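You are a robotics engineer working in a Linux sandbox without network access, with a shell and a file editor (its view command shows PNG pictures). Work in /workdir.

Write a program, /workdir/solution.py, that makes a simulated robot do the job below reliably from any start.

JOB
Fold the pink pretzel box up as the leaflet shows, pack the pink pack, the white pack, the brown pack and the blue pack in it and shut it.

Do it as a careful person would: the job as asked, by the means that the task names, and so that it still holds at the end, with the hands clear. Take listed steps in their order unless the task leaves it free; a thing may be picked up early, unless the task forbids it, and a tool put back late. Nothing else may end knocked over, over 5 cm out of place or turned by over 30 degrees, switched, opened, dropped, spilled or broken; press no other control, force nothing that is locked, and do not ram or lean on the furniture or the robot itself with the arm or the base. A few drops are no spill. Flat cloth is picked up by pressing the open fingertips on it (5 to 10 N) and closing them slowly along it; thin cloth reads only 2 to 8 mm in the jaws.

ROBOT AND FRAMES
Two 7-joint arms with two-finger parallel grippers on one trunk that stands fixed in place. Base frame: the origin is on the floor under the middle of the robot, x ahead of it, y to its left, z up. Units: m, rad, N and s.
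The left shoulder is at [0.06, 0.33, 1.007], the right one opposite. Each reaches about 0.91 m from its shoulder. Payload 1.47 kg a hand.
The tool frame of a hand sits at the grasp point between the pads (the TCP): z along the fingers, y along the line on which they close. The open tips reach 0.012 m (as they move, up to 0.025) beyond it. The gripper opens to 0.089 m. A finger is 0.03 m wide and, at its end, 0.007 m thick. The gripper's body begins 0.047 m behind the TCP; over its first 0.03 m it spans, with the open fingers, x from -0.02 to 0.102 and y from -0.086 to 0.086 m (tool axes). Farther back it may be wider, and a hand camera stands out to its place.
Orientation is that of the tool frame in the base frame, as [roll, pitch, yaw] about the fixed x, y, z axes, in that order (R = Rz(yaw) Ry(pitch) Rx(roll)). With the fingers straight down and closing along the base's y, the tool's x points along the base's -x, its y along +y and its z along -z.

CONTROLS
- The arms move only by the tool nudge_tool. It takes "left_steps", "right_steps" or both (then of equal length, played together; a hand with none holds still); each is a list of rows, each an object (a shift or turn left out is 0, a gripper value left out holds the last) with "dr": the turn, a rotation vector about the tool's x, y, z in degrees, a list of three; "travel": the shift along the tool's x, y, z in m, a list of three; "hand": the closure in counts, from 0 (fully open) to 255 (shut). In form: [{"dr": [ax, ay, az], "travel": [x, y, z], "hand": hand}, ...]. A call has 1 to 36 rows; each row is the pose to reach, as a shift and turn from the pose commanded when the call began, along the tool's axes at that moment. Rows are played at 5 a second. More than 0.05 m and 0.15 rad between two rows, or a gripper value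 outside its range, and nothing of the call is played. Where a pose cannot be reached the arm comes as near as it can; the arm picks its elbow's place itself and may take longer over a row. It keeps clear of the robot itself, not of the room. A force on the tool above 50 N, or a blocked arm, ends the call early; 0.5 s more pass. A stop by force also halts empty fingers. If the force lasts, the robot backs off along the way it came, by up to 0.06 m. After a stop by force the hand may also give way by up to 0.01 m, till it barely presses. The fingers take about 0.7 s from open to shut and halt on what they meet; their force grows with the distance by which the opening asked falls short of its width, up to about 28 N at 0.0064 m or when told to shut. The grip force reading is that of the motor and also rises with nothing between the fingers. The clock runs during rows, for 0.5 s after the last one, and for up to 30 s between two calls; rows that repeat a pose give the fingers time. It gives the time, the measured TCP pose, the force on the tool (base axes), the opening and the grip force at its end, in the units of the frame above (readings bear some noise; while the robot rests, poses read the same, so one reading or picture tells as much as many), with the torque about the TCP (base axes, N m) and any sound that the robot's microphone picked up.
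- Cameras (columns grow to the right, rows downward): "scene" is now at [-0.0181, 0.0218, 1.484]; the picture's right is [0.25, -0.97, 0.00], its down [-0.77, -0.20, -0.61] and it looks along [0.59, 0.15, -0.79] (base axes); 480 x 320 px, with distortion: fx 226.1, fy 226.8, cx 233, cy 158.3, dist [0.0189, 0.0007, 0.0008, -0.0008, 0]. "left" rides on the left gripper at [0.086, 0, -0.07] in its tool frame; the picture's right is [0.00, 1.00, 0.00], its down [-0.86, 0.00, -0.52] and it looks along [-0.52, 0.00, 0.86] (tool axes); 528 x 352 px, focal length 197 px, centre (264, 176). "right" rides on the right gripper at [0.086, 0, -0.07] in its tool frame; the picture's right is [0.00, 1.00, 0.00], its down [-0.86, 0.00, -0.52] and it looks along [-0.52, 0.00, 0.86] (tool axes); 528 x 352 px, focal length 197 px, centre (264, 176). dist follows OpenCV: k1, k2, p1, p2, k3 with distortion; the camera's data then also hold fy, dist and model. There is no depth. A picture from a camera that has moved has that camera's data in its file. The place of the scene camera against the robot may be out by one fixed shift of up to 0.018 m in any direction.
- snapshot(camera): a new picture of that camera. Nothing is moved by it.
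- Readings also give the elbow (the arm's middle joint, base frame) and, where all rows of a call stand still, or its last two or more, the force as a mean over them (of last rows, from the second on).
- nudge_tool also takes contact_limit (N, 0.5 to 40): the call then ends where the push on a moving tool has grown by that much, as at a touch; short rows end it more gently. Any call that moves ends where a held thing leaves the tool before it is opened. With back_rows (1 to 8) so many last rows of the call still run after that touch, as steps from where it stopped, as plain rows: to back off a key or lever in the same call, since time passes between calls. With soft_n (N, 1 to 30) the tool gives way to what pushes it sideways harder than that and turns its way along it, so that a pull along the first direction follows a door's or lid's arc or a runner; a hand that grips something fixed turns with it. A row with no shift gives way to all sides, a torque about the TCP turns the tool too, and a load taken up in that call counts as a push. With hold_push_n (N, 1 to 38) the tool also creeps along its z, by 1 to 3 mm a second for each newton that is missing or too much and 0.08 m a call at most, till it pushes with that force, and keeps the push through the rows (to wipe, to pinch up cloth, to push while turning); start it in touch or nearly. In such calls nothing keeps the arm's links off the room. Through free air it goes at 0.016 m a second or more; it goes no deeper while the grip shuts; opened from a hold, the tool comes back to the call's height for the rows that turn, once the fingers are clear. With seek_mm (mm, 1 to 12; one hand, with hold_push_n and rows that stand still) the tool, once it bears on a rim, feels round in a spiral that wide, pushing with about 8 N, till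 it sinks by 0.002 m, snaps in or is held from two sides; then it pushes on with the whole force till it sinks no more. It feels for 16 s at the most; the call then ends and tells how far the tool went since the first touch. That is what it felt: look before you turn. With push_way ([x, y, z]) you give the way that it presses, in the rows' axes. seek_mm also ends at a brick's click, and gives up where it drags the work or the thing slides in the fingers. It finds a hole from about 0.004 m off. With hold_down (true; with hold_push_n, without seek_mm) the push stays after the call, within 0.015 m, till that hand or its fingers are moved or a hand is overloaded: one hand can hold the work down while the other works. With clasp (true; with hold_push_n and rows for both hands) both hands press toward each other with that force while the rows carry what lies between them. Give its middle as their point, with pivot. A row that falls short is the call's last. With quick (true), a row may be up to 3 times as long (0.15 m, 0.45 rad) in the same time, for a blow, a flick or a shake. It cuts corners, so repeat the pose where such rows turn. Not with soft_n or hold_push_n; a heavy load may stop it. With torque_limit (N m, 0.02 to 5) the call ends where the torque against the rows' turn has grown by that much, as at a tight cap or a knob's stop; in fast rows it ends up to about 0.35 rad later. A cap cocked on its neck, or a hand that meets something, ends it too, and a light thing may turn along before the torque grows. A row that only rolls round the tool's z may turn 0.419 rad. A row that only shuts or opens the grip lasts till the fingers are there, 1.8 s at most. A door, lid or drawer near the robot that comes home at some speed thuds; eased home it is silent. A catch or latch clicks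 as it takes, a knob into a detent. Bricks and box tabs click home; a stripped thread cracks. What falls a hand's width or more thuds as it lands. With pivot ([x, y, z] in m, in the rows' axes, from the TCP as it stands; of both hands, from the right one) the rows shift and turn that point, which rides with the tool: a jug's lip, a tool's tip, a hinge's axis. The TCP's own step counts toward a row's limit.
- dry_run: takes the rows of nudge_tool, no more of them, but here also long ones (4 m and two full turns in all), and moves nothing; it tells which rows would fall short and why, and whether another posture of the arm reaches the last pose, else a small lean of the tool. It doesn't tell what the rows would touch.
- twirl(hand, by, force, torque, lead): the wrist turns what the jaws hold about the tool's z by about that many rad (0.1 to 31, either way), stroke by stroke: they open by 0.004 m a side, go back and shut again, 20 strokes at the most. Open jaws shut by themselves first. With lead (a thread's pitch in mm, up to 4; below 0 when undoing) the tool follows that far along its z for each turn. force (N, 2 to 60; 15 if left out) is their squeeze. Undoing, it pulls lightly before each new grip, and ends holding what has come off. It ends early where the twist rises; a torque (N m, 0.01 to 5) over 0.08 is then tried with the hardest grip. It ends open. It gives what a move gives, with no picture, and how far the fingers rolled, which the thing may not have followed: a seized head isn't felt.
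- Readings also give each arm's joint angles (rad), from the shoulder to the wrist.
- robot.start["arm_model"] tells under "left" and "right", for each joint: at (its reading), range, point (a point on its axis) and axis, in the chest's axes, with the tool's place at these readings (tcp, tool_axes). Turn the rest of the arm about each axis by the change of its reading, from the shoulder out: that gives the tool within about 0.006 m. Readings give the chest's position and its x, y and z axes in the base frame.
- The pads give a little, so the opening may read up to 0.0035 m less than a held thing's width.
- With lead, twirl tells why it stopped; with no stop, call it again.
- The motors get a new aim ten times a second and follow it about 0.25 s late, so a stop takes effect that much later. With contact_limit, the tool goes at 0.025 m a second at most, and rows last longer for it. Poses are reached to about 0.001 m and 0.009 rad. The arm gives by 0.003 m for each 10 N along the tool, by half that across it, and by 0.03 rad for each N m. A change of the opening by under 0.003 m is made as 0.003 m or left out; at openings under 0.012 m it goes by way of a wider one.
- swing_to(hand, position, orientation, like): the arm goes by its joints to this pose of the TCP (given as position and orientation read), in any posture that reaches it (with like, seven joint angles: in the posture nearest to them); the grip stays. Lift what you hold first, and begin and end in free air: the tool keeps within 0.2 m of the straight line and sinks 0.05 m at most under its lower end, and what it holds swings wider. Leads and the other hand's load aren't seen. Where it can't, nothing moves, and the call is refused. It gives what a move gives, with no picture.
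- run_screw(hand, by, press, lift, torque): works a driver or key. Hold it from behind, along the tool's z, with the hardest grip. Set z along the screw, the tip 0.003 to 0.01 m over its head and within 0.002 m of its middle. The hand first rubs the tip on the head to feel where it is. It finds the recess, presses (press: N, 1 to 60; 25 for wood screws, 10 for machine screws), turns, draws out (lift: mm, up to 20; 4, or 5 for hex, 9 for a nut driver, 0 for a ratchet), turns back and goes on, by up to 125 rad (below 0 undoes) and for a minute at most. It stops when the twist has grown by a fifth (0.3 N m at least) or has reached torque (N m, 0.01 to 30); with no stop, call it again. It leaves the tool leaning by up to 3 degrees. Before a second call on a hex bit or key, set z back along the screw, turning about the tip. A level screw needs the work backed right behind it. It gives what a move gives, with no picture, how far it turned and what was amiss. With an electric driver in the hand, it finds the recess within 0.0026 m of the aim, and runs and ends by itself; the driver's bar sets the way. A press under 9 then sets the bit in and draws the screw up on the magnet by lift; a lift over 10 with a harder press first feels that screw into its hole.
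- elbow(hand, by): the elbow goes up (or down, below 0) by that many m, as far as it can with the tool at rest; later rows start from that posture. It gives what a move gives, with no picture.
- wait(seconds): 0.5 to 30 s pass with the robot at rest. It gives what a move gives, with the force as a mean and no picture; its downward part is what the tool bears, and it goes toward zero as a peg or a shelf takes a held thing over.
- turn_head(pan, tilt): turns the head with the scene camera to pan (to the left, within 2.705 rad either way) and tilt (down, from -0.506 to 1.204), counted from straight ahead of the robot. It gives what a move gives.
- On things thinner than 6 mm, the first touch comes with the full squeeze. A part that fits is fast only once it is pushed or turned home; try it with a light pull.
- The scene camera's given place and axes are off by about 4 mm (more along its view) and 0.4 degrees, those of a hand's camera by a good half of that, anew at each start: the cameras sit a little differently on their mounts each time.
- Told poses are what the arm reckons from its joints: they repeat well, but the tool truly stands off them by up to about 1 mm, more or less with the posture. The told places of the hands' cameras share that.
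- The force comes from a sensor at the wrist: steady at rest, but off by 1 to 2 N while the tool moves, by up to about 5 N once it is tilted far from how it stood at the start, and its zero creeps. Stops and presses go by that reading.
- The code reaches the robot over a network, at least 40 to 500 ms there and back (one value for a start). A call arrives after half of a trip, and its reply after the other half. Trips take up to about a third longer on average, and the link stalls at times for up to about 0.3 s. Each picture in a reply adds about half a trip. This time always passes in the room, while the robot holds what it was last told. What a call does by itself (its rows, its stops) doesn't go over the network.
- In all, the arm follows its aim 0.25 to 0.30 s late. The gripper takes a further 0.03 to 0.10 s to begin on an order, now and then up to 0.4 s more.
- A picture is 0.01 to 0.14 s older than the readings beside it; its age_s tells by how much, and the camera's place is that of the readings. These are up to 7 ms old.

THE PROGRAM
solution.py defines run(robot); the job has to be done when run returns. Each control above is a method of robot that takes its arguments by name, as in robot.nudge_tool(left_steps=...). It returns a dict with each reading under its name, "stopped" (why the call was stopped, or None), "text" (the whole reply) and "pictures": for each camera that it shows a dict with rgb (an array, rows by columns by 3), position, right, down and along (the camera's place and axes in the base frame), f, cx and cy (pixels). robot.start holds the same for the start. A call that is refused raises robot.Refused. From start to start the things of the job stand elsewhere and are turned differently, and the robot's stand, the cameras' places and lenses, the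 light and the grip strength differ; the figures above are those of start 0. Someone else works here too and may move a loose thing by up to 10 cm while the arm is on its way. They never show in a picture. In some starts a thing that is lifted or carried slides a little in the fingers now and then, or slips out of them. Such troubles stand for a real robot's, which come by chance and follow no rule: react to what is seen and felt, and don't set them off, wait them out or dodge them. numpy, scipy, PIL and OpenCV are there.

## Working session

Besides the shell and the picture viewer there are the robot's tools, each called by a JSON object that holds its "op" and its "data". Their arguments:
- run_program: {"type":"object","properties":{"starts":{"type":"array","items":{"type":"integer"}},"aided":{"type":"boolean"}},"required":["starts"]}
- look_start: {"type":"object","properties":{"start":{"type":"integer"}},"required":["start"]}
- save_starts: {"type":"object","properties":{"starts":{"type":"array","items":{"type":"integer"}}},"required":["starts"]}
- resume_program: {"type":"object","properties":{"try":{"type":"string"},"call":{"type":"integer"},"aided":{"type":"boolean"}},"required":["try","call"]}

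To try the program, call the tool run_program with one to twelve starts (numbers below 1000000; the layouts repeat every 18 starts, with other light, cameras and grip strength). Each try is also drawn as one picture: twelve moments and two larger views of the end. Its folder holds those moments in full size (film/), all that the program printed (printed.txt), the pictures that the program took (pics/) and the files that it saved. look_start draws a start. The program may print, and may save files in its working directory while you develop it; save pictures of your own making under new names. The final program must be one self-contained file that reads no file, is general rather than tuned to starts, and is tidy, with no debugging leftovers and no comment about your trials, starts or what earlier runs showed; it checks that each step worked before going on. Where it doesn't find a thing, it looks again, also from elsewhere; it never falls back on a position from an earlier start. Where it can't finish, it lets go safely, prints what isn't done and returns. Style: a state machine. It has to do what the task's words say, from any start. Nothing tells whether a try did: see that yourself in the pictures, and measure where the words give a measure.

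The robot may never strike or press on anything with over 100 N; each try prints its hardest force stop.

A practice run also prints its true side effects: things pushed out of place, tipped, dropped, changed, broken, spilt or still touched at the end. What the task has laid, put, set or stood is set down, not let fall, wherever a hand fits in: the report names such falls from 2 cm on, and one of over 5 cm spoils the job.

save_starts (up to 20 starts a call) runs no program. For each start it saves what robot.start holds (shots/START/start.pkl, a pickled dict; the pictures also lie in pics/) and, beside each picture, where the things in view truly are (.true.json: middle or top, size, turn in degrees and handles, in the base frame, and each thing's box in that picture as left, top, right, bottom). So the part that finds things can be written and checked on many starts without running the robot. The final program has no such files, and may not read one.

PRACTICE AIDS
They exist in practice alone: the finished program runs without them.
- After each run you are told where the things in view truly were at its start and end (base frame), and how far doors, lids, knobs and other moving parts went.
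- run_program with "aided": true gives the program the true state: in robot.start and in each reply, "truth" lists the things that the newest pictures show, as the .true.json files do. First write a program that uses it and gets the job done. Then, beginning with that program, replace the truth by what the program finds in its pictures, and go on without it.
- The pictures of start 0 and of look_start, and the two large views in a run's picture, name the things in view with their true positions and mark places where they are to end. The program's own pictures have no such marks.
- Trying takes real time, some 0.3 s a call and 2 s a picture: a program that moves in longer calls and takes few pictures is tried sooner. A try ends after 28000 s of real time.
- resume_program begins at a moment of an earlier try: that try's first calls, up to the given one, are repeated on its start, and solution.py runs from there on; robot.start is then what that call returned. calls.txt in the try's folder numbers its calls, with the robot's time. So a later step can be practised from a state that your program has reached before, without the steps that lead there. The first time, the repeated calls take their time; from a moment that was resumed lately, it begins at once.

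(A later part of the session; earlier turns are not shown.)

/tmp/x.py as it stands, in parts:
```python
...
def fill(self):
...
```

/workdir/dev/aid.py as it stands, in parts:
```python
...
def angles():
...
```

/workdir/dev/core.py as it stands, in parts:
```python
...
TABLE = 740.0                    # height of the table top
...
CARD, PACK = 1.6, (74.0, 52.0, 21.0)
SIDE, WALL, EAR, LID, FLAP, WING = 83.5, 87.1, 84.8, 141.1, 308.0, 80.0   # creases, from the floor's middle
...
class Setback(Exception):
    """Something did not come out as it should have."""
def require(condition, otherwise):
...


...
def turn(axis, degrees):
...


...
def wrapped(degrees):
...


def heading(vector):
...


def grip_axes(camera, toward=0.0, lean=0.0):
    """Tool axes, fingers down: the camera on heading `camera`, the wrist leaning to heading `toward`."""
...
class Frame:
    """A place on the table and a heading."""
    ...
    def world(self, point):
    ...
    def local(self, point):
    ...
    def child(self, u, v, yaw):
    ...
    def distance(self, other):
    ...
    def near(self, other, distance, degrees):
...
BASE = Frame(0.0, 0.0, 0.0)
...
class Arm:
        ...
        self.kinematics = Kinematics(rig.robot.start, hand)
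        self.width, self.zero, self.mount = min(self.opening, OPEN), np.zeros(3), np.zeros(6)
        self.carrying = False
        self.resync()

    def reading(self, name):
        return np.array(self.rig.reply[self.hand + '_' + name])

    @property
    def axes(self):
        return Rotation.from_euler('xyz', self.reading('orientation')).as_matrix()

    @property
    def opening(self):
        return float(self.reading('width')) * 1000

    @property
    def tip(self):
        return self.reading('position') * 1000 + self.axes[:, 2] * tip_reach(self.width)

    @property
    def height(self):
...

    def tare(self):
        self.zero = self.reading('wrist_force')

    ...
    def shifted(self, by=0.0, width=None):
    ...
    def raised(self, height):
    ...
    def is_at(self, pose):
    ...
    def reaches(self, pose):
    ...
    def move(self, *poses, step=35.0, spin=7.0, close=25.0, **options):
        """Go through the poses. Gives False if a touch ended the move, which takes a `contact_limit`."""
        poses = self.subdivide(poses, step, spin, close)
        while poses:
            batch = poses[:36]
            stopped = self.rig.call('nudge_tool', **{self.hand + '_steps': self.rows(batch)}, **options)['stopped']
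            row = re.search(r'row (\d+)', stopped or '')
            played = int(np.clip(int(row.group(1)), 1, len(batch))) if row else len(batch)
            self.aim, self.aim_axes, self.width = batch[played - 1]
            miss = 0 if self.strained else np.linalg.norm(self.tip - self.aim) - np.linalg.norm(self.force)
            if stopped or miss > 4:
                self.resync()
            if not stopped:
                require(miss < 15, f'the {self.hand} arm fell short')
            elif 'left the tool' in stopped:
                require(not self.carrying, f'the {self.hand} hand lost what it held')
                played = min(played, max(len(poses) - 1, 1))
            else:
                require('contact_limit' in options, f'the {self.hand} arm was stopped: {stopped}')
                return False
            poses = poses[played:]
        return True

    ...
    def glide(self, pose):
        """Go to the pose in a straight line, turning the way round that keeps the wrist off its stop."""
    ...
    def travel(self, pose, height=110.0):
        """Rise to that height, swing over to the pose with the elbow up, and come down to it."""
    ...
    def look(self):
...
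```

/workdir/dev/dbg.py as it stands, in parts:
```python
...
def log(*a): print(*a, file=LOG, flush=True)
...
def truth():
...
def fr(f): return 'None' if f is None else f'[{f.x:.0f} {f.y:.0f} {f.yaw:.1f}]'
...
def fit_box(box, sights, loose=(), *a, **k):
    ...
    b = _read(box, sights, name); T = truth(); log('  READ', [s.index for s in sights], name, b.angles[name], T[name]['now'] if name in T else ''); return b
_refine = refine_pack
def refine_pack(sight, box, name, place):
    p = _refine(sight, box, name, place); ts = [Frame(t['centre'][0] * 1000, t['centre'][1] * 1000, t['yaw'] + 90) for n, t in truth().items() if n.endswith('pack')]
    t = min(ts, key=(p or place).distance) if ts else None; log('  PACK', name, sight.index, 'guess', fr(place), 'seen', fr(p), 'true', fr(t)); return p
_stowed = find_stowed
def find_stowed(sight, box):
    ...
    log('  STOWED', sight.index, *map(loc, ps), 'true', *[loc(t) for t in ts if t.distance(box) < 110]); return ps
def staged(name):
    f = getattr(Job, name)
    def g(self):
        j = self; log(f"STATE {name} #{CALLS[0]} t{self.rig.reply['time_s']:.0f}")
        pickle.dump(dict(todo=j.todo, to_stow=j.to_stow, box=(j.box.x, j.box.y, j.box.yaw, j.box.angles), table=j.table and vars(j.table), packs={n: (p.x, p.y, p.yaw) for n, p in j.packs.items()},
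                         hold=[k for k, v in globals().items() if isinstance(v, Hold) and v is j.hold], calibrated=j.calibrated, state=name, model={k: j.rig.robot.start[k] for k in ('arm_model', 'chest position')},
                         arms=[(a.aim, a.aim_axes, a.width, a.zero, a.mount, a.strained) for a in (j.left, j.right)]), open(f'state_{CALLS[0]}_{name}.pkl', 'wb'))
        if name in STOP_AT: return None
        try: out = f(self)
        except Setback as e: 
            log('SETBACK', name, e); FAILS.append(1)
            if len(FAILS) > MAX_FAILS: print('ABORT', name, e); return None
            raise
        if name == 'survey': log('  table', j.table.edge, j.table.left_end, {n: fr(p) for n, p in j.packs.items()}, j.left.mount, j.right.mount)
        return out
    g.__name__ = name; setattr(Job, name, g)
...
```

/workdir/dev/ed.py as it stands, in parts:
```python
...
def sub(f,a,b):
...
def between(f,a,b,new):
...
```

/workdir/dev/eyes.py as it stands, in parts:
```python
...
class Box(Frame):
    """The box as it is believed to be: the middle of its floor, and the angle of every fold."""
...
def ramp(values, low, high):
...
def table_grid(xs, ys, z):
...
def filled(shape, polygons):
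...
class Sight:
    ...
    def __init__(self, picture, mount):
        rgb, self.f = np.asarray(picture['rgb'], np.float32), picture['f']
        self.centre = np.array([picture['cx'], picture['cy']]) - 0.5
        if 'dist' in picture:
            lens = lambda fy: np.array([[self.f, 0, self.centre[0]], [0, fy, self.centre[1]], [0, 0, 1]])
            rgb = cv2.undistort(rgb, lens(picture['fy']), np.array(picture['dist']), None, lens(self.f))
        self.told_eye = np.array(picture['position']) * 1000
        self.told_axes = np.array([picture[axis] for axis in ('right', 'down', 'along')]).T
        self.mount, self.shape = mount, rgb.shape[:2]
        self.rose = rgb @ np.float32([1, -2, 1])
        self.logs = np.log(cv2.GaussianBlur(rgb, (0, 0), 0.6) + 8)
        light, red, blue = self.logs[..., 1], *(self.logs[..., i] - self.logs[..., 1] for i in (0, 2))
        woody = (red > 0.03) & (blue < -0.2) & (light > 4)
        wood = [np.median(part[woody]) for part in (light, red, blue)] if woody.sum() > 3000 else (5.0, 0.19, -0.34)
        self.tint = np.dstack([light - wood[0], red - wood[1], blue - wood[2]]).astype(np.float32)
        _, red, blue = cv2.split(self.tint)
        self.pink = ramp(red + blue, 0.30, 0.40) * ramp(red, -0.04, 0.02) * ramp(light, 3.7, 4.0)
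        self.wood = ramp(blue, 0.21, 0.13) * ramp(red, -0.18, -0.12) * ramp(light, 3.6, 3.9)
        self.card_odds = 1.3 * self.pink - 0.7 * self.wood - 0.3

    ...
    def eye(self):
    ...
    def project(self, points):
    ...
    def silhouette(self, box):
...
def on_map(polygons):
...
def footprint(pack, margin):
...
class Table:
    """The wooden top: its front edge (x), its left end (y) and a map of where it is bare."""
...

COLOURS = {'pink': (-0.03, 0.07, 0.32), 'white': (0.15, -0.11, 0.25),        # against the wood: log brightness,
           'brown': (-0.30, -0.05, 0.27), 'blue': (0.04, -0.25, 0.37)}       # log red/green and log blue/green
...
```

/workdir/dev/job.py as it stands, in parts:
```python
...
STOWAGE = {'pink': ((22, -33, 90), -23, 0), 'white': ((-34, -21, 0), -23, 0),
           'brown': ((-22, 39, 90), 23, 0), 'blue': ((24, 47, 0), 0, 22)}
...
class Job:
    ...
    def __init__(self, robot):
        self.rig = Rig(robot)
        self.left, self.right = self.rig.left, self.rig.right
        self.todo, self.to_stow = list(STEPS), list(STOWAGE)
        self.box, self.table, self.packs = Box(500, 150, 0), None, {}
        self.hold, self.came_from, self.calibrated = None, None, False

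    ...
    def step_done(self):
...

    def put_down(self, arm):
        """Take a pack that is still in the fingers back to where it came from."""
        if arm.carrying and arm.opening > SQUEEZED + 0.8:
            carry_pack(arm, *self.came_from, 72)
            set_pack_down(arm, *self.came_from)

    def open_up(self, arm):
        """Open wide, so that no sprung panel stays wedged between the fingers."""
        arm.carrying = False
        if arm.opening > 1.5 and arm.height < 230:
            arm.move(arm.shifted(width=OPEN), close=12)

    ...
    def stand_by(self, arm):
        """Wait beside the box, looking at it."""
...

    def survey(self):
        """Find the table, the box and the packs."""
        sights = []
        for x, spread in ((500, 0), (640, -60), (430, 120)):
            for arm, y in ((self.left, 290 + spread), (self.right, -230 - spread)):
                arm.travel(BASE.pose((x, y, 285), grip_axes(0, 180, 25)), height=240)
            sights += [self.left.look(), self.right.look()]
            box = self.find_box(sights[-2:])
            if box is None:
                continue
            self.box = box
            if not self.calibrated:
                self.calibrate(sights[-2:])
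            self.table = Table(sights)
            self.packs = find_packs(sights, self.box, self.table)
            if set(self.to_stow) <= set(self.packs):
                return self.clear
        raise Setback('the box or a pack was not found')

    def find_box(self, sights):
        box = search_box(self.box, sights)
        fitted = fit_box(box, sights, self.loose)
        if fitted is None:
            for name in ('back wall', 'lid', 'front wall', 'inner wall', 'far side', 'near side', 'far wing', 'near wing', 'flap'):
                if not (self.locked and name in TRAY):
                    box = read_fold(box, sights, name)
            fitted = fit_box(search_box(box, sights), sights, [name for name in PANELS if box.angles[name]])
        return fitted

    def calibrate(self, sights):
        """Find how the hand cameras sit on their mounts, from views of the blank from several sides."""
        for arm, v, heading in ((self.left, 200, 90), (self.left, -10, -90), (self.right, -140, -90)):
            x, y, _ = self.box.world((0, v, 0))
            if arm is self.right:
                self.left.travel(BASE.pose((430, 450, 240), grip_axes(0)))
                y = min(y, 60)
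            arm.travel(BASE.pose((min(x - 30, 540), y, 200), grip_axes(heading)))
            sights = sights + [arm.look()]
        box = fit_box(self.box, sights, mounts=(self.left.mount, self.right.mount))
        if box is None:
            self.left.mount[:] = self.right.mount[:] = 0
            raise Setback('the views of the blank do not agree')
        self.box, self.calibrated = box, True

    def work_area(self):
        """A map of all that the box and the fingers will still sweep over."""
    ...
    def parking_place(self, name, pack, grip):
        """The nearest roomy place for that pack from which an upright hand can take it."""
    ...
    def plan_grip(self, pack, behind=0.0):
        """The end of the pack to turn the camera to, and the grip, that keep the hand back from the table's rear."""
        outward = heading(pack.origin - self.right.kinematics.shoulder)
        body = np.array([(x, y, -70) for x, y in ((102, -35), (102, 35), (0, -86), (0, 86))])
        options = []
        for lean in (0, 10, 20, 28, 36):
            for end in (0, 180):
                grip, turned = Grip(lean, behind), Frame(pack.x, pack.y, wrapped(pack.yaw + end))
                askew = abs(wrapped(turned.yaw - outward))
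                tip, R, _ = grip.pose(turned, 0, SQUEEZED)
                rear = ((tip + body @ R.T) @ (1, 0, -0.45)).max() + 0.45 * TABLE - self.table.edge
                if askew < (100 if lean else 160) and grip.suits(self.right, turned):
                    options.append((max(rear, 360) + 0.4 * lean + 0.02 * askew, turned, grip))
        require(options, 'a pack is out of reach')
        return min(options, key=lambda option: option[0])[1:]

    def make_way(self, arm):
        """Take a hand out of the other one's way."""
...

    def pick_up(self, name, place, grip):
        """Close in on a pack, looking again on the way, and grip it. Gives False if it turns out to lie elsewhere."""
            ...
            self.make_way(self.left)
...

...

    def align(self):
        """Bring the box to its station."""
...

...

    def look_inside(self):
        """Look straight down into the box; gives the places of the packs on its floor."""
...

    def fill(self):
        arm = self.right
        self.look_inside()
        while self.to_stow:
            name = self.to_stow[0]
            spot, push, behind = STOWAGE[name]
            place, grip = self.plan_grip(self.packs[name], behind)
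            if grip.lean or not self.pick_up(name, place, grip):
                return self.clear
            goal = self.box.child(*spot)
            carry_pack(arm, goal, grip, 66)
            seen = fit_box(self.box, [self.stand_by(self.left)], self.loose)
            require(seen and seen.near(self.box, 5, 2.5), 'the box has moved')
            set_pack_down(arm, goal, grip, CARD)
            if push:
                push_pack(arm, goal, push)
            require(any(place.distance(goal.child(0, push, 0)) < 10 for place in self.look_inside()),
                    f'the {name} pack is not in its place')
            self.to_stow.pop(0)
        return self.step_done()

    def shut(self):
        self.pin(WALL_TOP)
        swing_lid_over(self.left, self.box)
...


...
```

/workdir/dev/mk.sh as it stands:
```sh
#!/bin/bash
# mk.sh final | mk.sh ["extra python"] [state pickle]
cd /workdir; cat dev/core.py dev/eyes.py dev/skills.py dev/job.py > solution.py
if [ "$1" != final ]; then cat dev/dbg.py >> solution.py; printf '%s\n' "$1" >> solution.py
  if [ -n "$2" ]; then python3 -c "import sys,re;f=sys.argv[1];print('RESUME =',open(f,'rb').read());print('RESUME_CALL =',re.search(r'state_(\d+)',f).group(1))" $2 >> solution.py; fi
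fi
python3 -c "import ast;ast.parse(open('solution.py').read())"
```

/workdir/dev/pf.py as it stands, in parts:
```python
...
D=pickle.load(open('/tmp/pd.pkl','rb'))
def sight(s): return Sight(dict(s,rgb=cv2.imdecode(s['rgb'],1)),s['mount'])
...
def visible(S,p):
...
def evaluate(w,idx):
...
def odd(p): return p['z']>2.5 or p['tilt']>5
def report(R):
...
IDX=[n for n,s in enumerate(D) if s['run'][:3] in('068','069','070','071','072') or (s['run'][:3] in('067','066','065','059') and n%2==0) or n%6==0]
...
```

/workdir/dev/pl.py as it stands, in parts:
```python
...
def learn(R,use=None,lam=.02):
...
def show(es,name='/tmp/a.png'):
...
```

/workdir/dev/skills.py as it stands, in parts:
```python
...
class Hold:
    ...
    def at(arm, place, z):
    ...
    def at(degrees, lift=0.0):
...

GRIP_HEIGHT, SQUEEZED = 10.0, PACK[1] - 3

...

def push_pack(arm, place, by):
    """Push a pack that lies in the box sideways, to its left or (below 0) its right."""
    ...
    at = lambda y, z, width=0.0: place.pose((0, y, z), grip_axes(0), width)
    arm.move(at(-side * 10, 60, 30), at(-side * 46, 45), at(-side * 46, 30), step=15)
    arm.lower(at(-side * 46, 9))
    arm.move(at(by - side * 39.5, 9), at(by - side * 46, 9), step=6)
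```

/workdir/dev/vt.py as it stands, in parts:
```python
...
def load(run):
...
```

View /tmp/a.png

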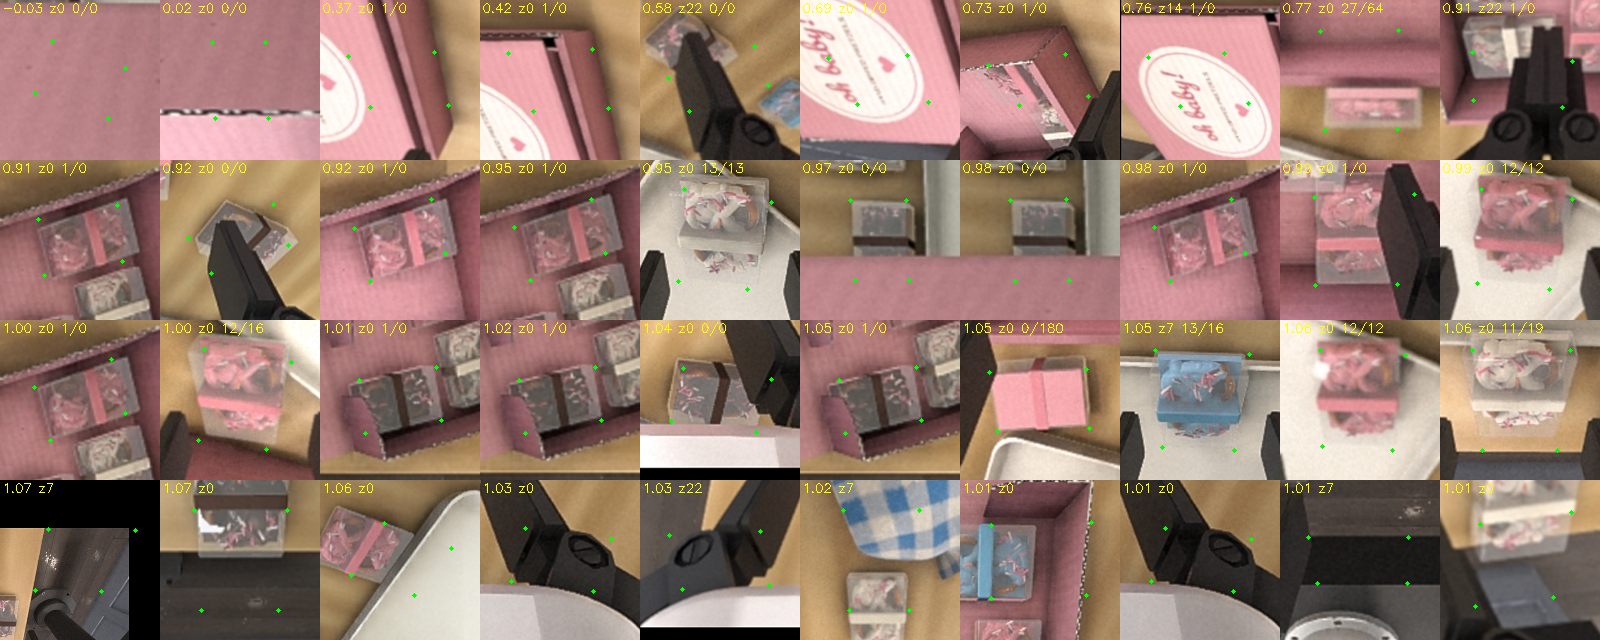

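```bash
cd /workdir && python3 - <<'E'
exec(open('/workdir/dev/pl.py').read())
R=pickle.load(open('/tmp/R0.pkl','rb'))
def clean(e):
    s=D[e['n']]; eye=np.array(s['position'])*1000
    if s['tb'][3].get('back wall',0)>40: return False
    off=math.degrees(math.atan2(np.hypot(e['x']-eye[0],e['y']-eye[1]),eye[2]-761))
    return off<(50 if e['h']>340 else 30)
good=[e for e in R if e['p'] and np.hypot(e['x']-e['p']['x'],e['y']-e['p']['y'])<8 and abs((e['yaw']-e['p']['yaw']+90)%180-90)<12 and e['f'][2]>.3]
for nm in COLOURS:
    for kind,t in (('plain',lambda p:p['z']<1 and not odd(p)),('box',lambda p:1<=p['z']<=2.5 and not odd(p)),('odd',odd)):
        g=[e for e in good if e['p']['name']==nm and t(e['p'])]
        if not g: continue
        for k,q in enumerate(('body','band')):
            c=np.array([e['col'][k] for e in g]); print(nm,kind,q,len(g),np.median(c,0),'lo',c.min(0),'hi',c.max(0))
E
```

```text
pink plain body 63 [-0.06  0.05  0.31] lo [-0.2   0.    0.29] hi [0.11 0.09 0.34]
pink plain band 63 [-0.03  0.23  0.38] lo [-0.24  0.14  0.36] hi [0.08 0.28 0.4 ]
pink box body 37 [-0.09  0.08  0.35] lo [-0.3   0.05  0.29] hi [0.   0.09 0.36]
pink box band 37 [-0.04  0.25  0.39] lo [-0.32  0.15  0.37] hi [0.04 0.28 0.4 ]
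pink odd body 19 [0.04 0.08 0.34] lo [-0.22 -0.    0.32] hi [0.14 0.13 0.36]
pink odd band 19 [-0.01  0.22  0.38] lo [-0.27  0.14  0.37] hi [0.08 0.28 0.4 ]
white plain body 61 [ 0.1  -0.11  0.24] lo [-0.25 -0.12  0.22] hi [ 0.27 -0.09  0.27]
white plain band 61 [ 0.36 -0.15  0.25] lo [ 0.11 -0.21  0.22] hi [ 0.49 -0.13  0.28]
white box body 15 [ 0.04 -0.1   0.29] lo [-0.02 -0.12  0.28] hi [ 0.14 -0.08  0.3 ]
white box band 15 [ 0.32 -0.13  0.25] lo [ 0.23 -0.17  0.23] hi [ 0.39 -0.12  0.27]
white odd body 22 [ 0.14 -0.13  0.27] lo [ 0.03 -0.14  0.22] hi [ 0.23 -0.09  0.28]
white odd band 22 [ 0.33 -0.15  0.26] lo [-0.05 -0.2   0.22] hi [ 0.43 -0.13  0.27]
brown plain body 71 [-0.27 -0.05  0.27] lo [-0.52 -0.08  0.21] hi [-0.1  -0.    0.31]
brown plain band 71 [-0.77  0.06  0.22] lo [-1.1   0.02  0.16] hi [-0.59  0.1   0.25]
brown box body 14 [-0.3  -0.08  0.31] lo [-0.41 -0.09  0.3 ] hi [-0.24 -0.05  0.33]
brown box band 14 [-0.89  0.06  0.23] lo [-0.92  0.04  0.22] hi [-0.8   0.06  0.24]
brown odd body 2 [-0.19 -0.09  0.27] lo [-0.21 -0.1   0.27] hi [-0.17 -0.07  0.27]
brown odd band 2 [-0.74  0.02  0.24] lo [-0.75 -0.01  0.22] hi [-0.73  0.05  0.25]
blue plain body 46 [-0.01 -0.24  0.36] lo [-0.23 -0.26  0.32] hi [ 0.13 -0.2   0.39]
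blue plain band 46 [ 0.11 -0.51  0.48] lo [ 0.02 -0.56  0.46] hi [ 0.27 -0.48  0.5 ]
blue box body 3 [-0.02 -0.23  0.4 ] lo [-0.03 -0.24  0.4 ] hi [ 0.01 -0.23  0.4 ]
blue box band 3 [ 0.17 -0.52  0.49] lo [ 0.13 -0.52  0.48] hi [ 0.22 -0.51  0.49]
blue odd body 5 [-0.04 -0.25  0.36] lo [-0.13 -0.27  0.33] hi [ 0.   -0.22  0.39]
blue odd band 5 [-0.1  -0.52  0.46] lo [-0.17 -0.53  0.42] hi [ 0.05 -0.31  0.47]
```

```bash
cd /workdir && cat >> dev/pl.py <<'E'
BANDS={'pink':(-0.05,0.23,0.38),'white':(0.33,-0.15,0.25),'brown':(-0.8,0.06,0.23),'blue':(0.1,-0.51,0.48)}
def unlike(e): return {k:float(np.linalg.norm((e['col'][1]-v)*(.25,1,1))) for k,v in BANDS.items()}
def clean(e):
    s=D[e['n']]; eye=np.array(s['position'])*1000
    if s['tb'][3].get('back wall',0)>40: return False
    off=math.degrees(math.atan2(np.hypot(e['x']-eye[0],e['y']-eye[1]),eye[2]-761))
    if not e['p']: return min(unlike(e).values())<.17
    b=Box(*s['tb']); S=sight(s); 
    if e['p']['tilt']>45 and e['p']['tilt']<170: return False
    loc=b.local(np.array([e['p']['x'],e['p']['y'],0]))
    if max(abs(loc[0]),abs(loc[1]))>80 and b.angles['front wall']>20:
        m=filled(S.shape,[S.project(footprint(Frame(e['p']['x'],e['p']['y'],e['p']['yaw']),0)+Z*21)])>0
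        if S.silhouette(b)[m].mean()>.15: return False
    return off<(50 if e['h']>340 else 30 if odd(e['p']) else 48)
E
python3 - <<'E'
exec(open('/workdir/dev/pl.py').read())
R=[e for e in pickle.load(open('/tmp/R0.pkl','rb')) if clean(e)]
print(len(R),sum(1 for e in R if e['p']))
W=[learn(R,np.array(u),.05) for u in ([1]*13,[1,1,1,0,0,0,1,1,1,1,1,0,0],[1,1,1,0,0,0,1,1,1,0,0,0,0],[1,1,1,0,0,0,1,0,0,1,1,1,1],[1,1,1,0,0,0,0,0,0,0,0,1,1])]
for w in ([.7,.4,.7,0,0,0,-.5,-.3,.6,.3,-.3,0,0],[.7,.4,.7,0,0,0,-.5,-.5,1,0,0,0,0]):
    t=time.time(); R=evaluate(np.array(w),IDX[::2]); pickle.dump(R,open('/tmp/R%d.pkl'%(1+(w[9]==0)),'wb')); R=[e for e in R if clean(e)]; print(w); report(R)
E
```

```text
653 341
loss 40.5 miss 1 fp 3 {'Asides': np.float64(0.54), 'Aends': np.float64(0.12), 'Abedge': np.float64(0.23), 'Esides': np.float64(-0.04), 'Eends': np.float64(-0.0), 'Ebedge': np.float64(0.23), 'Eband': np.float64(-0.19), 'Earound': np.float64(-0.07), 'Estuff': np.float64(0.26), 'Tbody': np.float64(0.37), 'Taround': np.float64(-0.06), 'Rbody': np.float64(0.25), 'Raround': np.float64(-0.06)}
loss 47.5 miss 3 fp 4 {'Asides': np.float64(0.61), 'Aends': np.float64(0.12), 'Abedge': np.float64(0.39), 'Eband': np.float64(-0.16), 'Earound': np.float64(-0.14), 'Estuff': np.float64(0.54), 'Tbody': np.float64(0.42), 'Taround': np.float64(-0.06)}
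loss 58.5 miss 6 fp 5 {'Asides': np.float64(0.95), 'Aends': np.float64(0.19), 'Abedge': np.float64(0.61), 'Eband': np.float64(-0.38), 'Earound': np.float64(-0.2), 'Estuff': np.float64(0.87)}
loss 47.0 miss 4 fp 3 {'Asides': np.float64(0.56), 'Aends': np.float64(0.08), 'Abedge': np.float64(0.35), 'Eband': np.float64(-0.17), 'Tbody': np.float64(0.4), 'Taround': np.float64(-0.07), 'Rbody': np.float64(0.5), 'Raround': np.float64(-0.12)}
loss 70.4 miss 3 fp 9 {'Asides': np.float64(0.82), 'Aends': np.float64(0.08), 'Abedge': np.float64(0.49), 'Rbody': np.float64(0.69), 'Raround': np.float64(-0.25)}
[0.7, 0.4, 0.7, 0, 0, 0, -0.5, -0.3, 0.6, 0.3, -0.3, 0, 0]
close plain 30 low [1.21 1.25 1.33 1.33 1.33 1.34] med 1.47 err [1.2  2.2  3.73] dz [-1.5  0.3  0.5  0.5] yaw 5
close neg 49 [0.86 0.79 0.77 0.76 0.73 0.73 0.69 0.67]
approach plain 100 low [0.83 1.12 1.16 1.2  1.21 1.22] med 1.57 err [ 1.71  4.73 10.28] dz [-1.5 -1.5  7.5  7.5] yaw 5
approach odd 7 low [0.9  0.93 1.03 1.15 1.16 1.21] med 1.15 err [3.75 5.82 6.66] dz [-12.5  -8.9   3.3   7.5] yaw 6
approach neg 77 [0.95 0.85 0.81 0.8  0.8  0.79 0.79 0.79]
survey plain 46 low [0.11 0.62 0.97 1.02 1.08 1.09] med 1.52 err [ 1.96  3.35 21.83] dz [-1.5  0.5  0.5  0.5] yaw 5
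survey odd 17 low [0.96 0.99 0.99 0.99 1.   1.01] med 1.03 err [1.3 4.2 4.4] dz [-3.5 -3.5  0.5  0.5] yaw 3
survey neg 14 [0.81 0.78 0.77 0.74 0.74 0.73 0.71 0.69]
[0.7, 0.4, 0.7, 0, 0, 0, -0.5, -0.5, 1, 0, 0, 0, 0]
close plain 30 low [1.16 1.19 1.26 1.29 1.29 1.3 ] med 1.41 err [1.13 2.2  3.73] dz [-1.5  0.3  0.5  0.5] yaw 5
close neg 37 [0.89 0.82 0.82 0.81 0.81 0.79 0.76 0.74]
approach plain 101 low [0.83 1.05 1.15 1.18 1.22 1.24] med 1.55 err [ 1.75  5.6  17.76] dz [-1.5 -1.5  7.5 22.5] yaw 5
approach odd 7 low [1.06 1.07 1.24 1.28 1.3  1.37] med 1.28 err [3.75 5.82 6.66] dz [-12.5  -8.9   3.3   7.5] yaw 6
approach neg 78 [1.01 0.96 0.96 0.91 0.91 0.87 0.85 0.85]
survey plain 46 low [0.17 0.74 0.9  1.07 1.13 1.13] med 1.41 err [ 2.08  3.36 21.83] dz [-1.5  0.5  0.5  0.5] yaw 5
survey odd 17 low [1.   1.04 1.04 1.07 1.09 1.1 ] med 1.17 err [1.58 4.2  4.4 ] dz [-3.5 -3.5  0.5  0.5] yaw 3
survey neg 12 [0.92 0.89 0.84 0.84 0.83 0.82 0.79 0.79]
```

```bash
cd /workdir && cat dev/ed.py && mkdir -p dev/bak1 && cp dev/{core,eyes,skills,job,dbg}.py dev/bak1/ && python3 - <<'E'
exec(open('dev/ed.py').read())
s=open(e).read(); s=s[:s.index("COLOURS = {")]+'''BANDS = {'pink': (-0.05, 0.23, 0.38), 'white': (0.33, -0.15, 0.25),          # against the wood: log brightness,
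         'brown': (-0.80, 0.06, 0.23), 'blue': (0.10, -0.51, 0.48)}          # log red/green and log blue/green
LIKELY, CERTAIN = 0.85, 1.15     # scores of something that looks like a pack


def pack_kernels(yaw, cell):
    """Weights over a pack that lies at this heading: for edges that run across it, and for edges of any kind."""
    reach = np.arange(-int(52 / cell), int(52 / cell) + 1) * cell
    along, across, _ = np.abs(np.moveaxis((table_grid(reach, reach, 0) - Z * TABLE) @ turn(Z, yaw), -1, 0))
    out, between_sides = np.maximum(along - PACK[0] / 2, across - PACK[1] / 2), ramp(across, 25, 22)
    bell = lambda distance, width: np.exp(-0.5 * (distance / max(width, cell / 2)) ** 2)
    sides, ends, band_edges, band, contents, around = (np.float32(k / k.sum()) for k in (
        bell(across - PACK[1] / 2, 1.2) * ramp(along, 37, 34), bell(along - PACK[0] / 2, 1.2) * between_sides,
        bell(along - 5, 1.0) * between_sides, ramp(along, 2.8, 1.8) * between_sides,
        ramp(out, -4, -8) * ramp(along, 7, 10), bell(out - 7, 3)))
    return 0.4 * ends + 0.7 * band_edges - 0.8 * sides, 0.9 * contents - 0.5 * band - 0.4 * around


def pack_scores(sight, xs, ys, yaws, z):
    """How well a pack that lies at height z suits the picture, for every heading and every place on that grid."""
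    top = table_grid(xs, ys, z + PACK[2])
    colours, contrast = sight.plan(sight.logs, top), sight.plan(sight.contrast, top)
    slope = cv2.Sobel(colours, -1, 0, 1) + 1j * cv2.Sobel(colours, -1, 1, 0)
    grain = np.tanh(contrast / 0.03) * (slope ** 2).sum(2) / ((abs(slope) ** 2).sum(2) + 1e-6)
    for yaw in yaws:
        plans = np.float32((grain * np.exp(-2j * math.radians(yaw))).real), np.tanh(contrast / 0.05)
        yield sum(cv2.filter2D(plan, -1, kernel, borderType=cv2.BORDER_CONSTANT)
                  for plan, kernel in zip(plans, pack_kernels(yaw, xs[1] - xs[0])))


def spot_packs(sight, xs, ys, yaws, heights=(0.0,)):
    """Everything on that grid that looks like a pack, best first: (score, colour, place, height)."""
    scores = np.array([list(pack_scores(sight, xs, ys, yaws, z)) for z in heights], np.float32)
    scores -= 0.008 * np.float32(heights)[:, None, None, None]
    best, spots = scores.max((0, 1)), []
    while best.max() > LIKELY:
        i, j = np.unravel_index(best.argmax(), best.shape)
        level, k = np.unravel_index(scores[..., i, j].argmax(), scores.shape[:2])
        place = Frame(xs[i], ys[j], yaws[k])
        band = place.world([[(0, y, heights[level] + PACK[2]) for y in range(-20, 21, 4)]])
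        tint = np.median(sight.plan(sight.tint, band)[0], axis=0)
        spots += [(float(best[i, j]), name, place, heights[level]) for name, colour in BANDS.items()
                  if np.linalg.norm((tint - colour) * (0.25, 1, 1)) < 0.15]
        best[np.hypot(xs[:, None] - xs[i], ys - ys[j]) < 42] = 0
    return spots


def find_packs(sights, table):
    """colour: (score, place), for the packs that these pictures show on the table."""
    xs, ys = np.arange(table.edge - 30, table.edge + 520, 2.5), np.arange(-800, table.left_end, 2.5)
    spots = [spot for sight in sights for spot in spot_packs(sight, xs, ys, np.arange(0.0, 180, 10))]
    return {name: (score, place) for score, name, place, _ in sorted(spots, key=lambda spot: spot[0])}


def refine_pack(sight, name, place):
    """The exact place of the pack of that colour, which was last seen at `place`; None if it is not in view."""
    def best_spot(around, reach, cell, yaws, heights):
        steps = np.arange(-reach - 40, reach + 41, cell)
        spots = spot_packs(sight, around.x + steps, around.y + steps, around.yaw + yaws, heights)
        return next((spot[2:] for spot in spots if spot[1] == name), (None, None))
    rough, z = best_spot(place, 130, 2.0, np.arange(-90.0, 90, 10), (0.0, 12.0, 22.0))
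    return rough and (best_spot(rough, 12, 1.0, np.arange(-8.0, 9, 2), (z,))[0] or rough)
'''
open(e,'w').write(s)
sub(e,"""        light, red, blue = self.logs[..., 1],""","""        self.contrast = np.sqrt(sum(cv2.Sobel(self.logs, -1, *order) ** 2 for order in ((1, 0), (0, 1))).mean(2)) / 8
        light, red, blue = self.logs[..., 1],""")
E
cat > dev/pt.py <<'E'
# check find_packs / refine_pack on the data set
import sys,glob
exec(open('/workdir/dev/pl.py').read().split('BANDS=')[0])
from multiprocessing import Pool
def one(n):
    s=D[n]; S=sight(s); out=[]
    if s['tb'][3].get('back wall',0)>40: return out
    if S.eye[2]>1080:
        T=type('T',(),dict(edge=250 if S.eye[0]<0 else min(p['x'] for p in s['packs'])-100,left_end=500))
        xs,ys=np.arange(250,960,2.5),np.arange(-800,500,2.5)
        sp=spot_packs(S,xs,ys,np.arange(0.,180,10))
        for p in s['packs']:
            m=[q for q in sp if q[1]==p['name'] and q[2].distance(Frame(p['x'],p['y'],0))<25]
            if visible(S,p): out.append(('S',n,p['name'],m[0][0] if m else 0,m[0][2].distance(Frame(p['x'],p['y'],0)) if m else 99,odd(p),p))
        for q in sp:
            if not any(q[1]==p['name'] and q[2].distance(Frame(p['x'],p['y'],0))<25 for p in s['packs']): out.append(('F',n,q[1],q[0],0,False,dict(x=q[2].x,y=q[2].y,yaw=q[2].yaw,z=0,tilt=0)))
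    else:
        for p in s['packs']:
            t=Frame(p['x'],p['y'],p['yaw'])
            if visible(S,p) and p['z']<30 and math.degrees(math.atan2(np.hypot(p['x']-S.eye[0],p['y']-S.eye[1]),S.eye[2]-761))<(30 if odd(p) else 40):
                r=refine_pack(S,p['name'],Frame(p['x']+20.3,p['y']-30.6,p['yaw']+23))
                out.append(('C',n,p['name'],abs(wrapped(2*(r.yaw-t.yaw)))/2 if r else 99,r.distance(t) if r else 99,odd(p),p))
    return out
with Pool(2) as pool: O=[o for r in pool.map(one,IDX,4) for o in r]
pickle.dump(O,open('/tmp/O.pkl','wb'))
for k in 'SC':
    for od in (False,True):
        o=[x for x in O if x[0]==k and x[5]==od]; print(k,od,len(o),'err',np.percentile([x[4] for x in o],(50,90,97,100)),'score/yaw',np.percentile([x[3] for x in o],(0,3,10,50,97)))
F=sorted([x for x in O if x[0]=='F'],key=lambda x:-x[3]); print('false',[(x[2],round(x[3],2)) for x in F[:15]],len(F))
bad=[x for x in O if x[0]!='F' and (x[4]>7 or x[0]=='S' and x[3]<1.1)]
show([dict(n=x[1],s=x[3] if x[0]!='C' else -x[4],p=x[6],x=x[6]['x'],y=x[6]['y'],yaw=x[6]['yaw'],z=x[6]['z']) for x in bad[:30]+F[:10]])
E
time python3 dev/pt.py
```

```text
c='dev/core.py'; k='dev/skills.py'; j='dev/job.py'; e='dev/eyes.py'; d='dev/dbg.py'
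def sub(f,a,b):
    s=open(f).read(); assert s.count(a)==1,(f,a,s.count(a)); open(f,'w').write(s.replace(a,b))
def between(f,a,b,new):
    s=open(f).read(); assert s.count(a)==1,(f,a,s.count(a)); i=s.index(a); m=s.index(b,i+1) if b else len(s); open(f,'w').write(s[:i]+new+s[m:])
S False 94 err [ 2.37  5.48 99.   99.  ] score/yaw [0.   0.   1.13 1.44 1.67]
S True 24 err [2.69 5.1  5.5  6.4 ] score/yaw [1.04 1.07 1.09 1.14 1.22]
C False 202 err [ 1.36  2.42  3.1  15.49] score/yaw [1. 1. 1. 1. 1.]
C True 21 err [ 3.8 99.  99.  99. ] score/yaw [ 1.  1.  1.  3. 99.]
false [('white', 1.01), ('pink', 0.98), ('brown', 0.97), ('pink', 0.96), ('white', 0.95), ('white', 0.93), ('brown', 0.93), ('white', 0.92), ('pink', 0.91), ('pink', 0.91), ('white', 0.9), ('white', 0.9), ('white', 0.89), ('white', 0.87), ('white', 0.86)] 20
real	0m29.820s
user	0m56.880s
sys	0m1.504s
```

View /tmp/a.png

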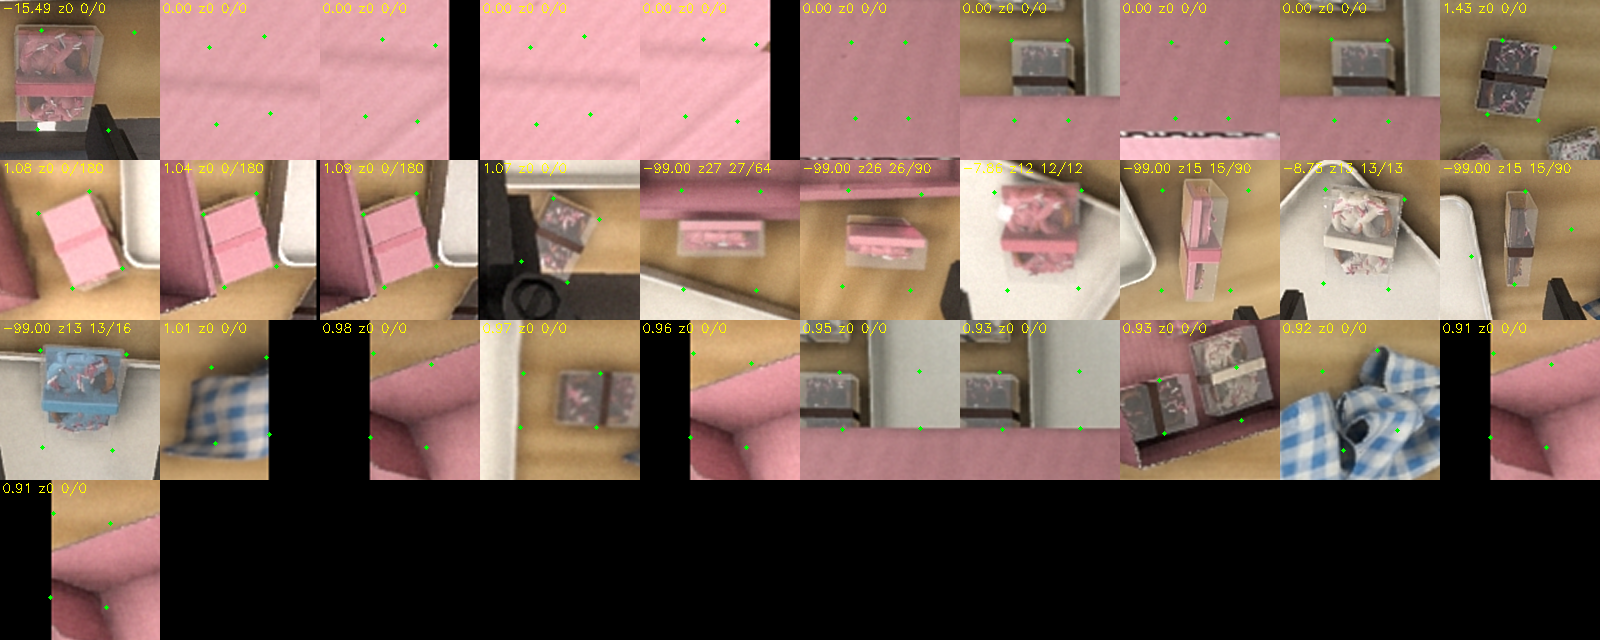

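```bash
cd /workdir && grep -hE "FIT" runs/067_start*/log.txt | tail -24 | cut -c1-100; python3 - <<'E'
exec(open('dev/ed.py').read())
# ---- core
sub(c,"""    def tare(self):""","""    @property
    def blocked(self):
        \"\"\"Whether something keeps the fingers from closing as far as they were told to.\"\"\"
        return self.opening > self.width + 1.3

    def tare(self):""")
sub(c,"""        while poses:
            batch = poses[:36]
""","""        while poses:
            require(self.blocked or not self.carrying, f'the {self.hand} hand is empty')
            batch = poses[:36]
""")
# ---- skills
between(k,"GRIP_HEIGHT, SQUEEZED =","def push_pack",'''GRIP_HEIGHT, SPREAD, SQUEEZED = 10.0, PACK[1] + 12, PACK[1] - 3
LOW, HIGH = 28.0, 66.0           # lifts that clear the other packs and the tray, and the box's walls


class Grip:
    """How a pack is held: the wrist's lean, how far behind the pack's middle the fingers are, and how high up."""

    def __init__(self, lean=0.0, behind=0.0):
        self.lean, self.behind = lean, behind
        self.height = GRIP_HEIGHT + 5 * math.sin(math.radians(lean))

    def pose(self, place, lift, width=SQUEEZED):
        return place.pose((-self.behind, 0, self.height + lift), grip_axes(0, 180, self.lean), width)

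    def suits(self, arm, place):
        return all(arm.reaches(self.pose(place, lift)) for lift in (0, 100))


def over_pack(arm, place, grip, height):
    """A pose from which the camera looks nearly straight down on that pack, so that a tilted one is not misplaced."""
    poses = [place.pose((-behind, 0, height), grip_axes(0, 180, max(lean, grip.lean)), SPREAD)
             for behind, lean in ((20, 22), (35, 10), (35, 0), (0, 0))]
    return next(filter(arm.reaches, poses), poses[-1])


def take_pack(arm, place, grip):
    """Go down round the pack as far as the fingers get, and grip it."""
    arm.move(grip.pose(place, 52, SPREAD))
    arm.tare()
    arm.move(grip.pose(place, 0, SPREAD), step=6, contact_limit=4)
    require(arm.height < 2 * PACK[2] - 3, 'there is no room for the fingers beside the pack')
    grip.height = arm.aim[2] - TABLE
    arm.move(arm.shifted(width=SQUEEZED), arm.shifted(width=SQUEEZED), close=8)
    require(arm.blocked and arm.opening < SPREAD - 4, 'the pack is not in the fingers')
    arm.carrying = True


def carry_pack(arm, place, grip, lift):
    arm.move(arm.raised(grip.height + lift), step=20)
    arm.glide(grip.pose(place, lift))


def set_pack_down(arm, place, grip, floor=0.0):
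    arm.tare()
    arm.move(Grip(grip.lean, grip.behind).pose(place, floor + 2), step=8, contact_limit=5)
    require(arm.height < grip.height + floor + 12, 'the pack came down on something')
    arm.carrying, width = False, arm.opening + 6
    arm.move(arm.shifted(width=width), arm.shifted(width=width), arm.shifted(Z * 55, width), step=14)


''')
sub(k,"arm.move(at(-side * 10, 60, 30), at(-side * 46, 45), at(-side * 46, 30), step=15)","arm.move(at(-side * 46, 65), at(-side * 46, 30), step=15)")
sub(k,"arm.move(at(by - side * 39.5, 9), at(by - side * 46, 9), step=6)","arm.move(at(by - side * 39.5, 9), at(by - side * 46, 9), step=6)\n    arm.move(arm.raised(65), step=20)")
# ---- job
between(j,"    def put_down(self, arm):","    def open_up",'''    def put_down(self, arm):
        """Take a pack that is still in the fingers back to where it came from; note where one that is not has fallen."""
        if arm.carrying:
            name, grip = self.load
            if arm.blocked:
                carry_pack(arm, self.packs[name], grip, HIGH + 6)
                set_pack_down(arm, self.packs[name], grip)
            else:
                self.packs[name] = Frame(*arm.tip[:2], heading(arm.axes[:, 0]))

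''')
sub(j,"self.hold, self.came_from, self.calibrated = None, None, False","self.hold, self.load, self.calibrated = None, None, False")
between(j,"    def survey(self):","    def find_box",'''    def survey(self):
        """Find the table, the box and the packs, looking from other places until they are all plain to see."""
        sights, box, found = [], None, {}
        for x, spread in ((500, 0), (640, -60), (430, 120)):
            for arm, y in ((self.left, 290 + spread), (self.right, -230 - spread)):
                arm.travel(BASE.pose((x, y, 285), grip_axes(0, 180, 25)), height=240)
            sights += [self.left.look(), self.right.look()]
            box = box or self.find_box(sights[-2:])
            if box:
                self.box = box
                if not self.calibrated:
                    box = self.calibrate(sights[-2:])
                self.table = Table(sights)
                found = find_packs(sights, self.table)
                if all(name in found and found[name][0] > CERTAIN for name in self.to_stow):
                    break
        require(box, 'the box was not found')
        self.packs.update({name: place for name, (score, place) in found.items() if score > CERTAIN or name not in self.packs})
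        require(set(self.to_stow) <= set(self.packs), 'a pack was not found')
        return self.clear

''')
sub(j,"        self.box, self.calibrated = box, True\n","        self.box, self.calibrated = box, True\n        return box\n")
sub(j,"tip, R, _ = grip.pose(turned, 0, SQUEEZED)","tip, R, _ = grip.pose(turned, 0)")
between(j,"    def pick_up(self","    def align(self",'''    def look_at_pack(self, name, place, grip, height):
        """Look down on the pack that is thought to lie at `place`; gives where it does lie."""
        pose = over_pack(self.right, place, grip, height)
        if not self.right.is_at(pose):
            self.right.move(pose, close=35)
        seen = refine_pack(self.right.look(), name, place)
        del self.packs[name]
        require(seen, f'the {name} pack is not where it was')
        self.packs[name] = seen
        return seen

    def pick_up(self, name, place, grip):
        """Close in on a pack, looking again on the way, and grip it. Gives False if it turns out to lie elsewhere."""
        if np.linalg.norm((self.left.tip - place.origin)[:2]) < 330 or self.left.tip[1] < place.y + 200:
            self.make_way(self.left)
        self.right.travel(over_pack(self.right, place, grip, 110))
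        for height in (110, 65, 65, 65):
            seen = self.look_at_pack(name, place, grip, height)
            if not seen.near(place, 25, 25):
                return False
            if height < 100 and seen.near(place, 6, 8):
                take_pack(self.right, seen, grip)
                self.table.bare |= on_map([footprint(seen, 8)])
                self.load = name, grip
                return True
            place = seen
        raise Setback(f'the views of the {name} pack do not agree')

    def clear(self):
        """Move a pack that is in the way, or awkward to reach, to a bare place."""
        busy = self.work_area()
        for name in sorted(self.to_stow, key=lambda name: self.packs[name].x):
            place, grip = self.plan_grip(self.packs[name])
            in_the_box = self.locked and np.abs(self.box.local(place.origin)).max() < WALL
            if grip.lean or (np.any(busy & on_map([footprint(place, 0)])) and not in_the_box):
                goal = self.parking_place(name, place, grip)
                if self.pick_up(name, place, grip):
                    carry_pack(self.right, goal, grip, HIGH if 'fold_sides' not in self.todo else LOW)
                    set_pack_down(self.right, goal, grip)
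                    self.packs[name] = goal
                return self.clear
        return self.align

''')
between(j,"    def look_inside(self):","    def shut(self):",'''    def fill(self):
        """Put the next pack in the box; one that has fallen into it, or lies askew there, is taken up again for that."""
        arm, name = self.right, self.to_stow[0]
        (u, v, yaw), push, behind = STOWAGE[name]
        place, grip = self.plan_grip(self.packs[name], behind)
        if grip.lean or not self.pick_up(name, place, grip):
            return self.clear
        if self.box.local(place.origin)[1] < -150:
            carry_pack(arm, self.box.child(u, -155, yaw), grip, LOW)
        carry_pack(arm, self.box.child(u, v, yaw), grip, HIGH)
        seen = fit_box(self.box, [self.stand_by(self.left)], self.loose)
        require(seen and seen.near(self.box, 5, 2.5), 'the box has moved')
        goal = self.box.child(u, v, yaw)
        set_pack_down(arm, goal, grip, CARD)
        require(self.look_at_pack(name, goal, grip, 80).near(goal, 6 if push else 15, 10), f'the {name} pack lies askew')
        if push:
            push_pack(arm, goal, push)
            goal = goal.child(0, push, 0)
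            require(self.look_at_pack(name, goal, grip, 80).near(goal, 12, 15), f'the {name} pack did not move aside')
        self.to_stow.pop(0)
        return self.fill if self.to_stow else self.step_done()

''')
# ---- dbg
between(d,"_refine = refine_pack","def staged",'''_refine = refine_pack
def refine_pack(sight, name, place):
    p = _refine(sight, name, place); t = truth().get(name + ' pack'); f = t and Frame(t['centre'][0] * 1000, t['centre'][1] * 1000, t['yaw'] + 90)
    log('  PACK', name, sight.index, 'guess', fr(place), 'seen', fr(p), 'err', p.local(f.origin)[:2] if p and f else fr(f), *([] if not t else ['z', round(t['centre'][2] * 1000 - 750), 'tilt', t.get('tilt')])); return p
''')
E
```

```text
  FIT [38] [390 94 -14.8] [128, 128] err [1.8 0.8] 0.3 fbe=85 nbe=85 
  FIT [39] [434 -17 17.9] [129, 129] err [1.5 0. ] 0.3 fbe=85(83) nbe=86 
  FIT [40] [434 -17 17.8] [128, 128] err [1.6 0.1] 0.3 fbe=85(83) nbe=86 
  FIT [42] [434 -17 18.0] [129, 129] err [1.9 0.4] 0.2 fbe=90(91) nbe=91 
  FIT [43] [434 -17 18.0] [128, 128] err [1.8 0.3] 0.2 fbe=90(91) nbe=91(90) 
  FIT [44] [434 -18 18.0] [128, 128] err [1.6 0.2] -0.1 fbe=90(90) nbe=92(90) 
  FIT [46] [434 -19 18.0] [124, 124] err [ 1.5 -0.1] 0.0 bw=2 li=25(26) fl=33(32) fbe=90 nbe=93 
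  FIT [47] [434 -19 18.0] [86, 87] err [ 1.  -0.1] -0.1 bw=2(1) li=25(26) fl=33(32) fbe=89(90) nbe=9
  FIT [48] [434 -19 18.0] [88, 88] err [ 1.2 -0.6] -0.2 bw=0(-0) li=0(0) fl=30(32) fbe=89(90) nbe=93
  FIT [49] [434 -20 18.0] [112, 112] err [ 0.7 -0.9] -0.1 fl=30(32) fbe=88(90) fw=92(90) nbe=93(90) 
  FIT [50] [435 -19 17.9] [93, 93] err [ 1.8 -0.5] 0.1 fl=29(32) fbe=88(90) fw=89(90) nbe=93(90) nw=
  FIT [51] [434 -19 17.8] [29, 29] err [ 1.2 -0.1] 0.0 fl=92(87) fbe=88(90) fw=89(90) nbe=93(90) nw=
  FIT [54] [434 -19 17.9] [80, 80] err [ 1.4 -0.4] 0.2 fl=92(87) fbe=89(90) fw=89(90) nbe=91 nw=90 
  FIT [57] [434 -19 18.2] [71, 71] err [2. 0.] 0.4 fl=92(87) fbe=89(90) fw=89 nbe=91(90) nw=90 
  FIT [58] [434 -19 17.9] [69, 69] err [1.3 0.1] 0.1 fl=92(87) fbe=90(90) fw=89(90) nbe=93 nw=90 
  FIT [61] [435 -19 18.2] [65, 65] err [2.1 0.1] 0.5 fl=92(87) fbe=90(90) fw=89 nbe=93(90) nw=90 
  FIT [62] [434 -19 17.9] [89, 89] err [ 1.3 -0.6] 0.1 fl=92(87) fbe=87(90) fw=89(90) nbe=91 nw=90 
  FIT [65] [435 -19 18.3] [63, 63] err [2.1 0.1] 0.5 fl=92(87) fbe=87(90) fw=89 nbe=92(90) nw=89 
  FIT [66] [434 -19 17.8] [90, 90] err [ 1.1 -0.6] 0.1 fl=92(87) fbe=86(90) fw=89(90) nbe=88 nw=90 
  FIT [69] [435 -19 18.3] [68, 68] err [2. 0.] 0.6 fl=92(87) fbe=86(90) fw=89 nbe=88(90) nw=90 
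  FIT [70] [434 -19 17.8] [69, 69] err [1.3 0.1] 0.1 fl=92(87) fbe=90(90) fw=89(90) nbe=92 nw=90 
  FIT [71] [434 -19 18.2] [71, 71] err [ 1.8 -0.1] 0.4 fl=92(87) fbe=90(90) fw=89(90) nbe=92 nw=89 
  FIT [72] [434 -19 18.2] [71, 71] err [ 1.8 -0.1] 0.5 fl=92(87) fbe=90 fw=89(90) nbe=92 nw=89 
  FIT [73] [435 -19 18.3] [73, 73] err [2.  0.1] 0.6 fl=92(87) fbe=90 fw=89(90) nbe=93 nw=90 
```

```bash
cd /workdir && dev/mk.sh "MAX_FAILS=12; STOP_AT=('shut',)" runs/067_start10/state_354_fill.pkl
```

```text
(no output)
```

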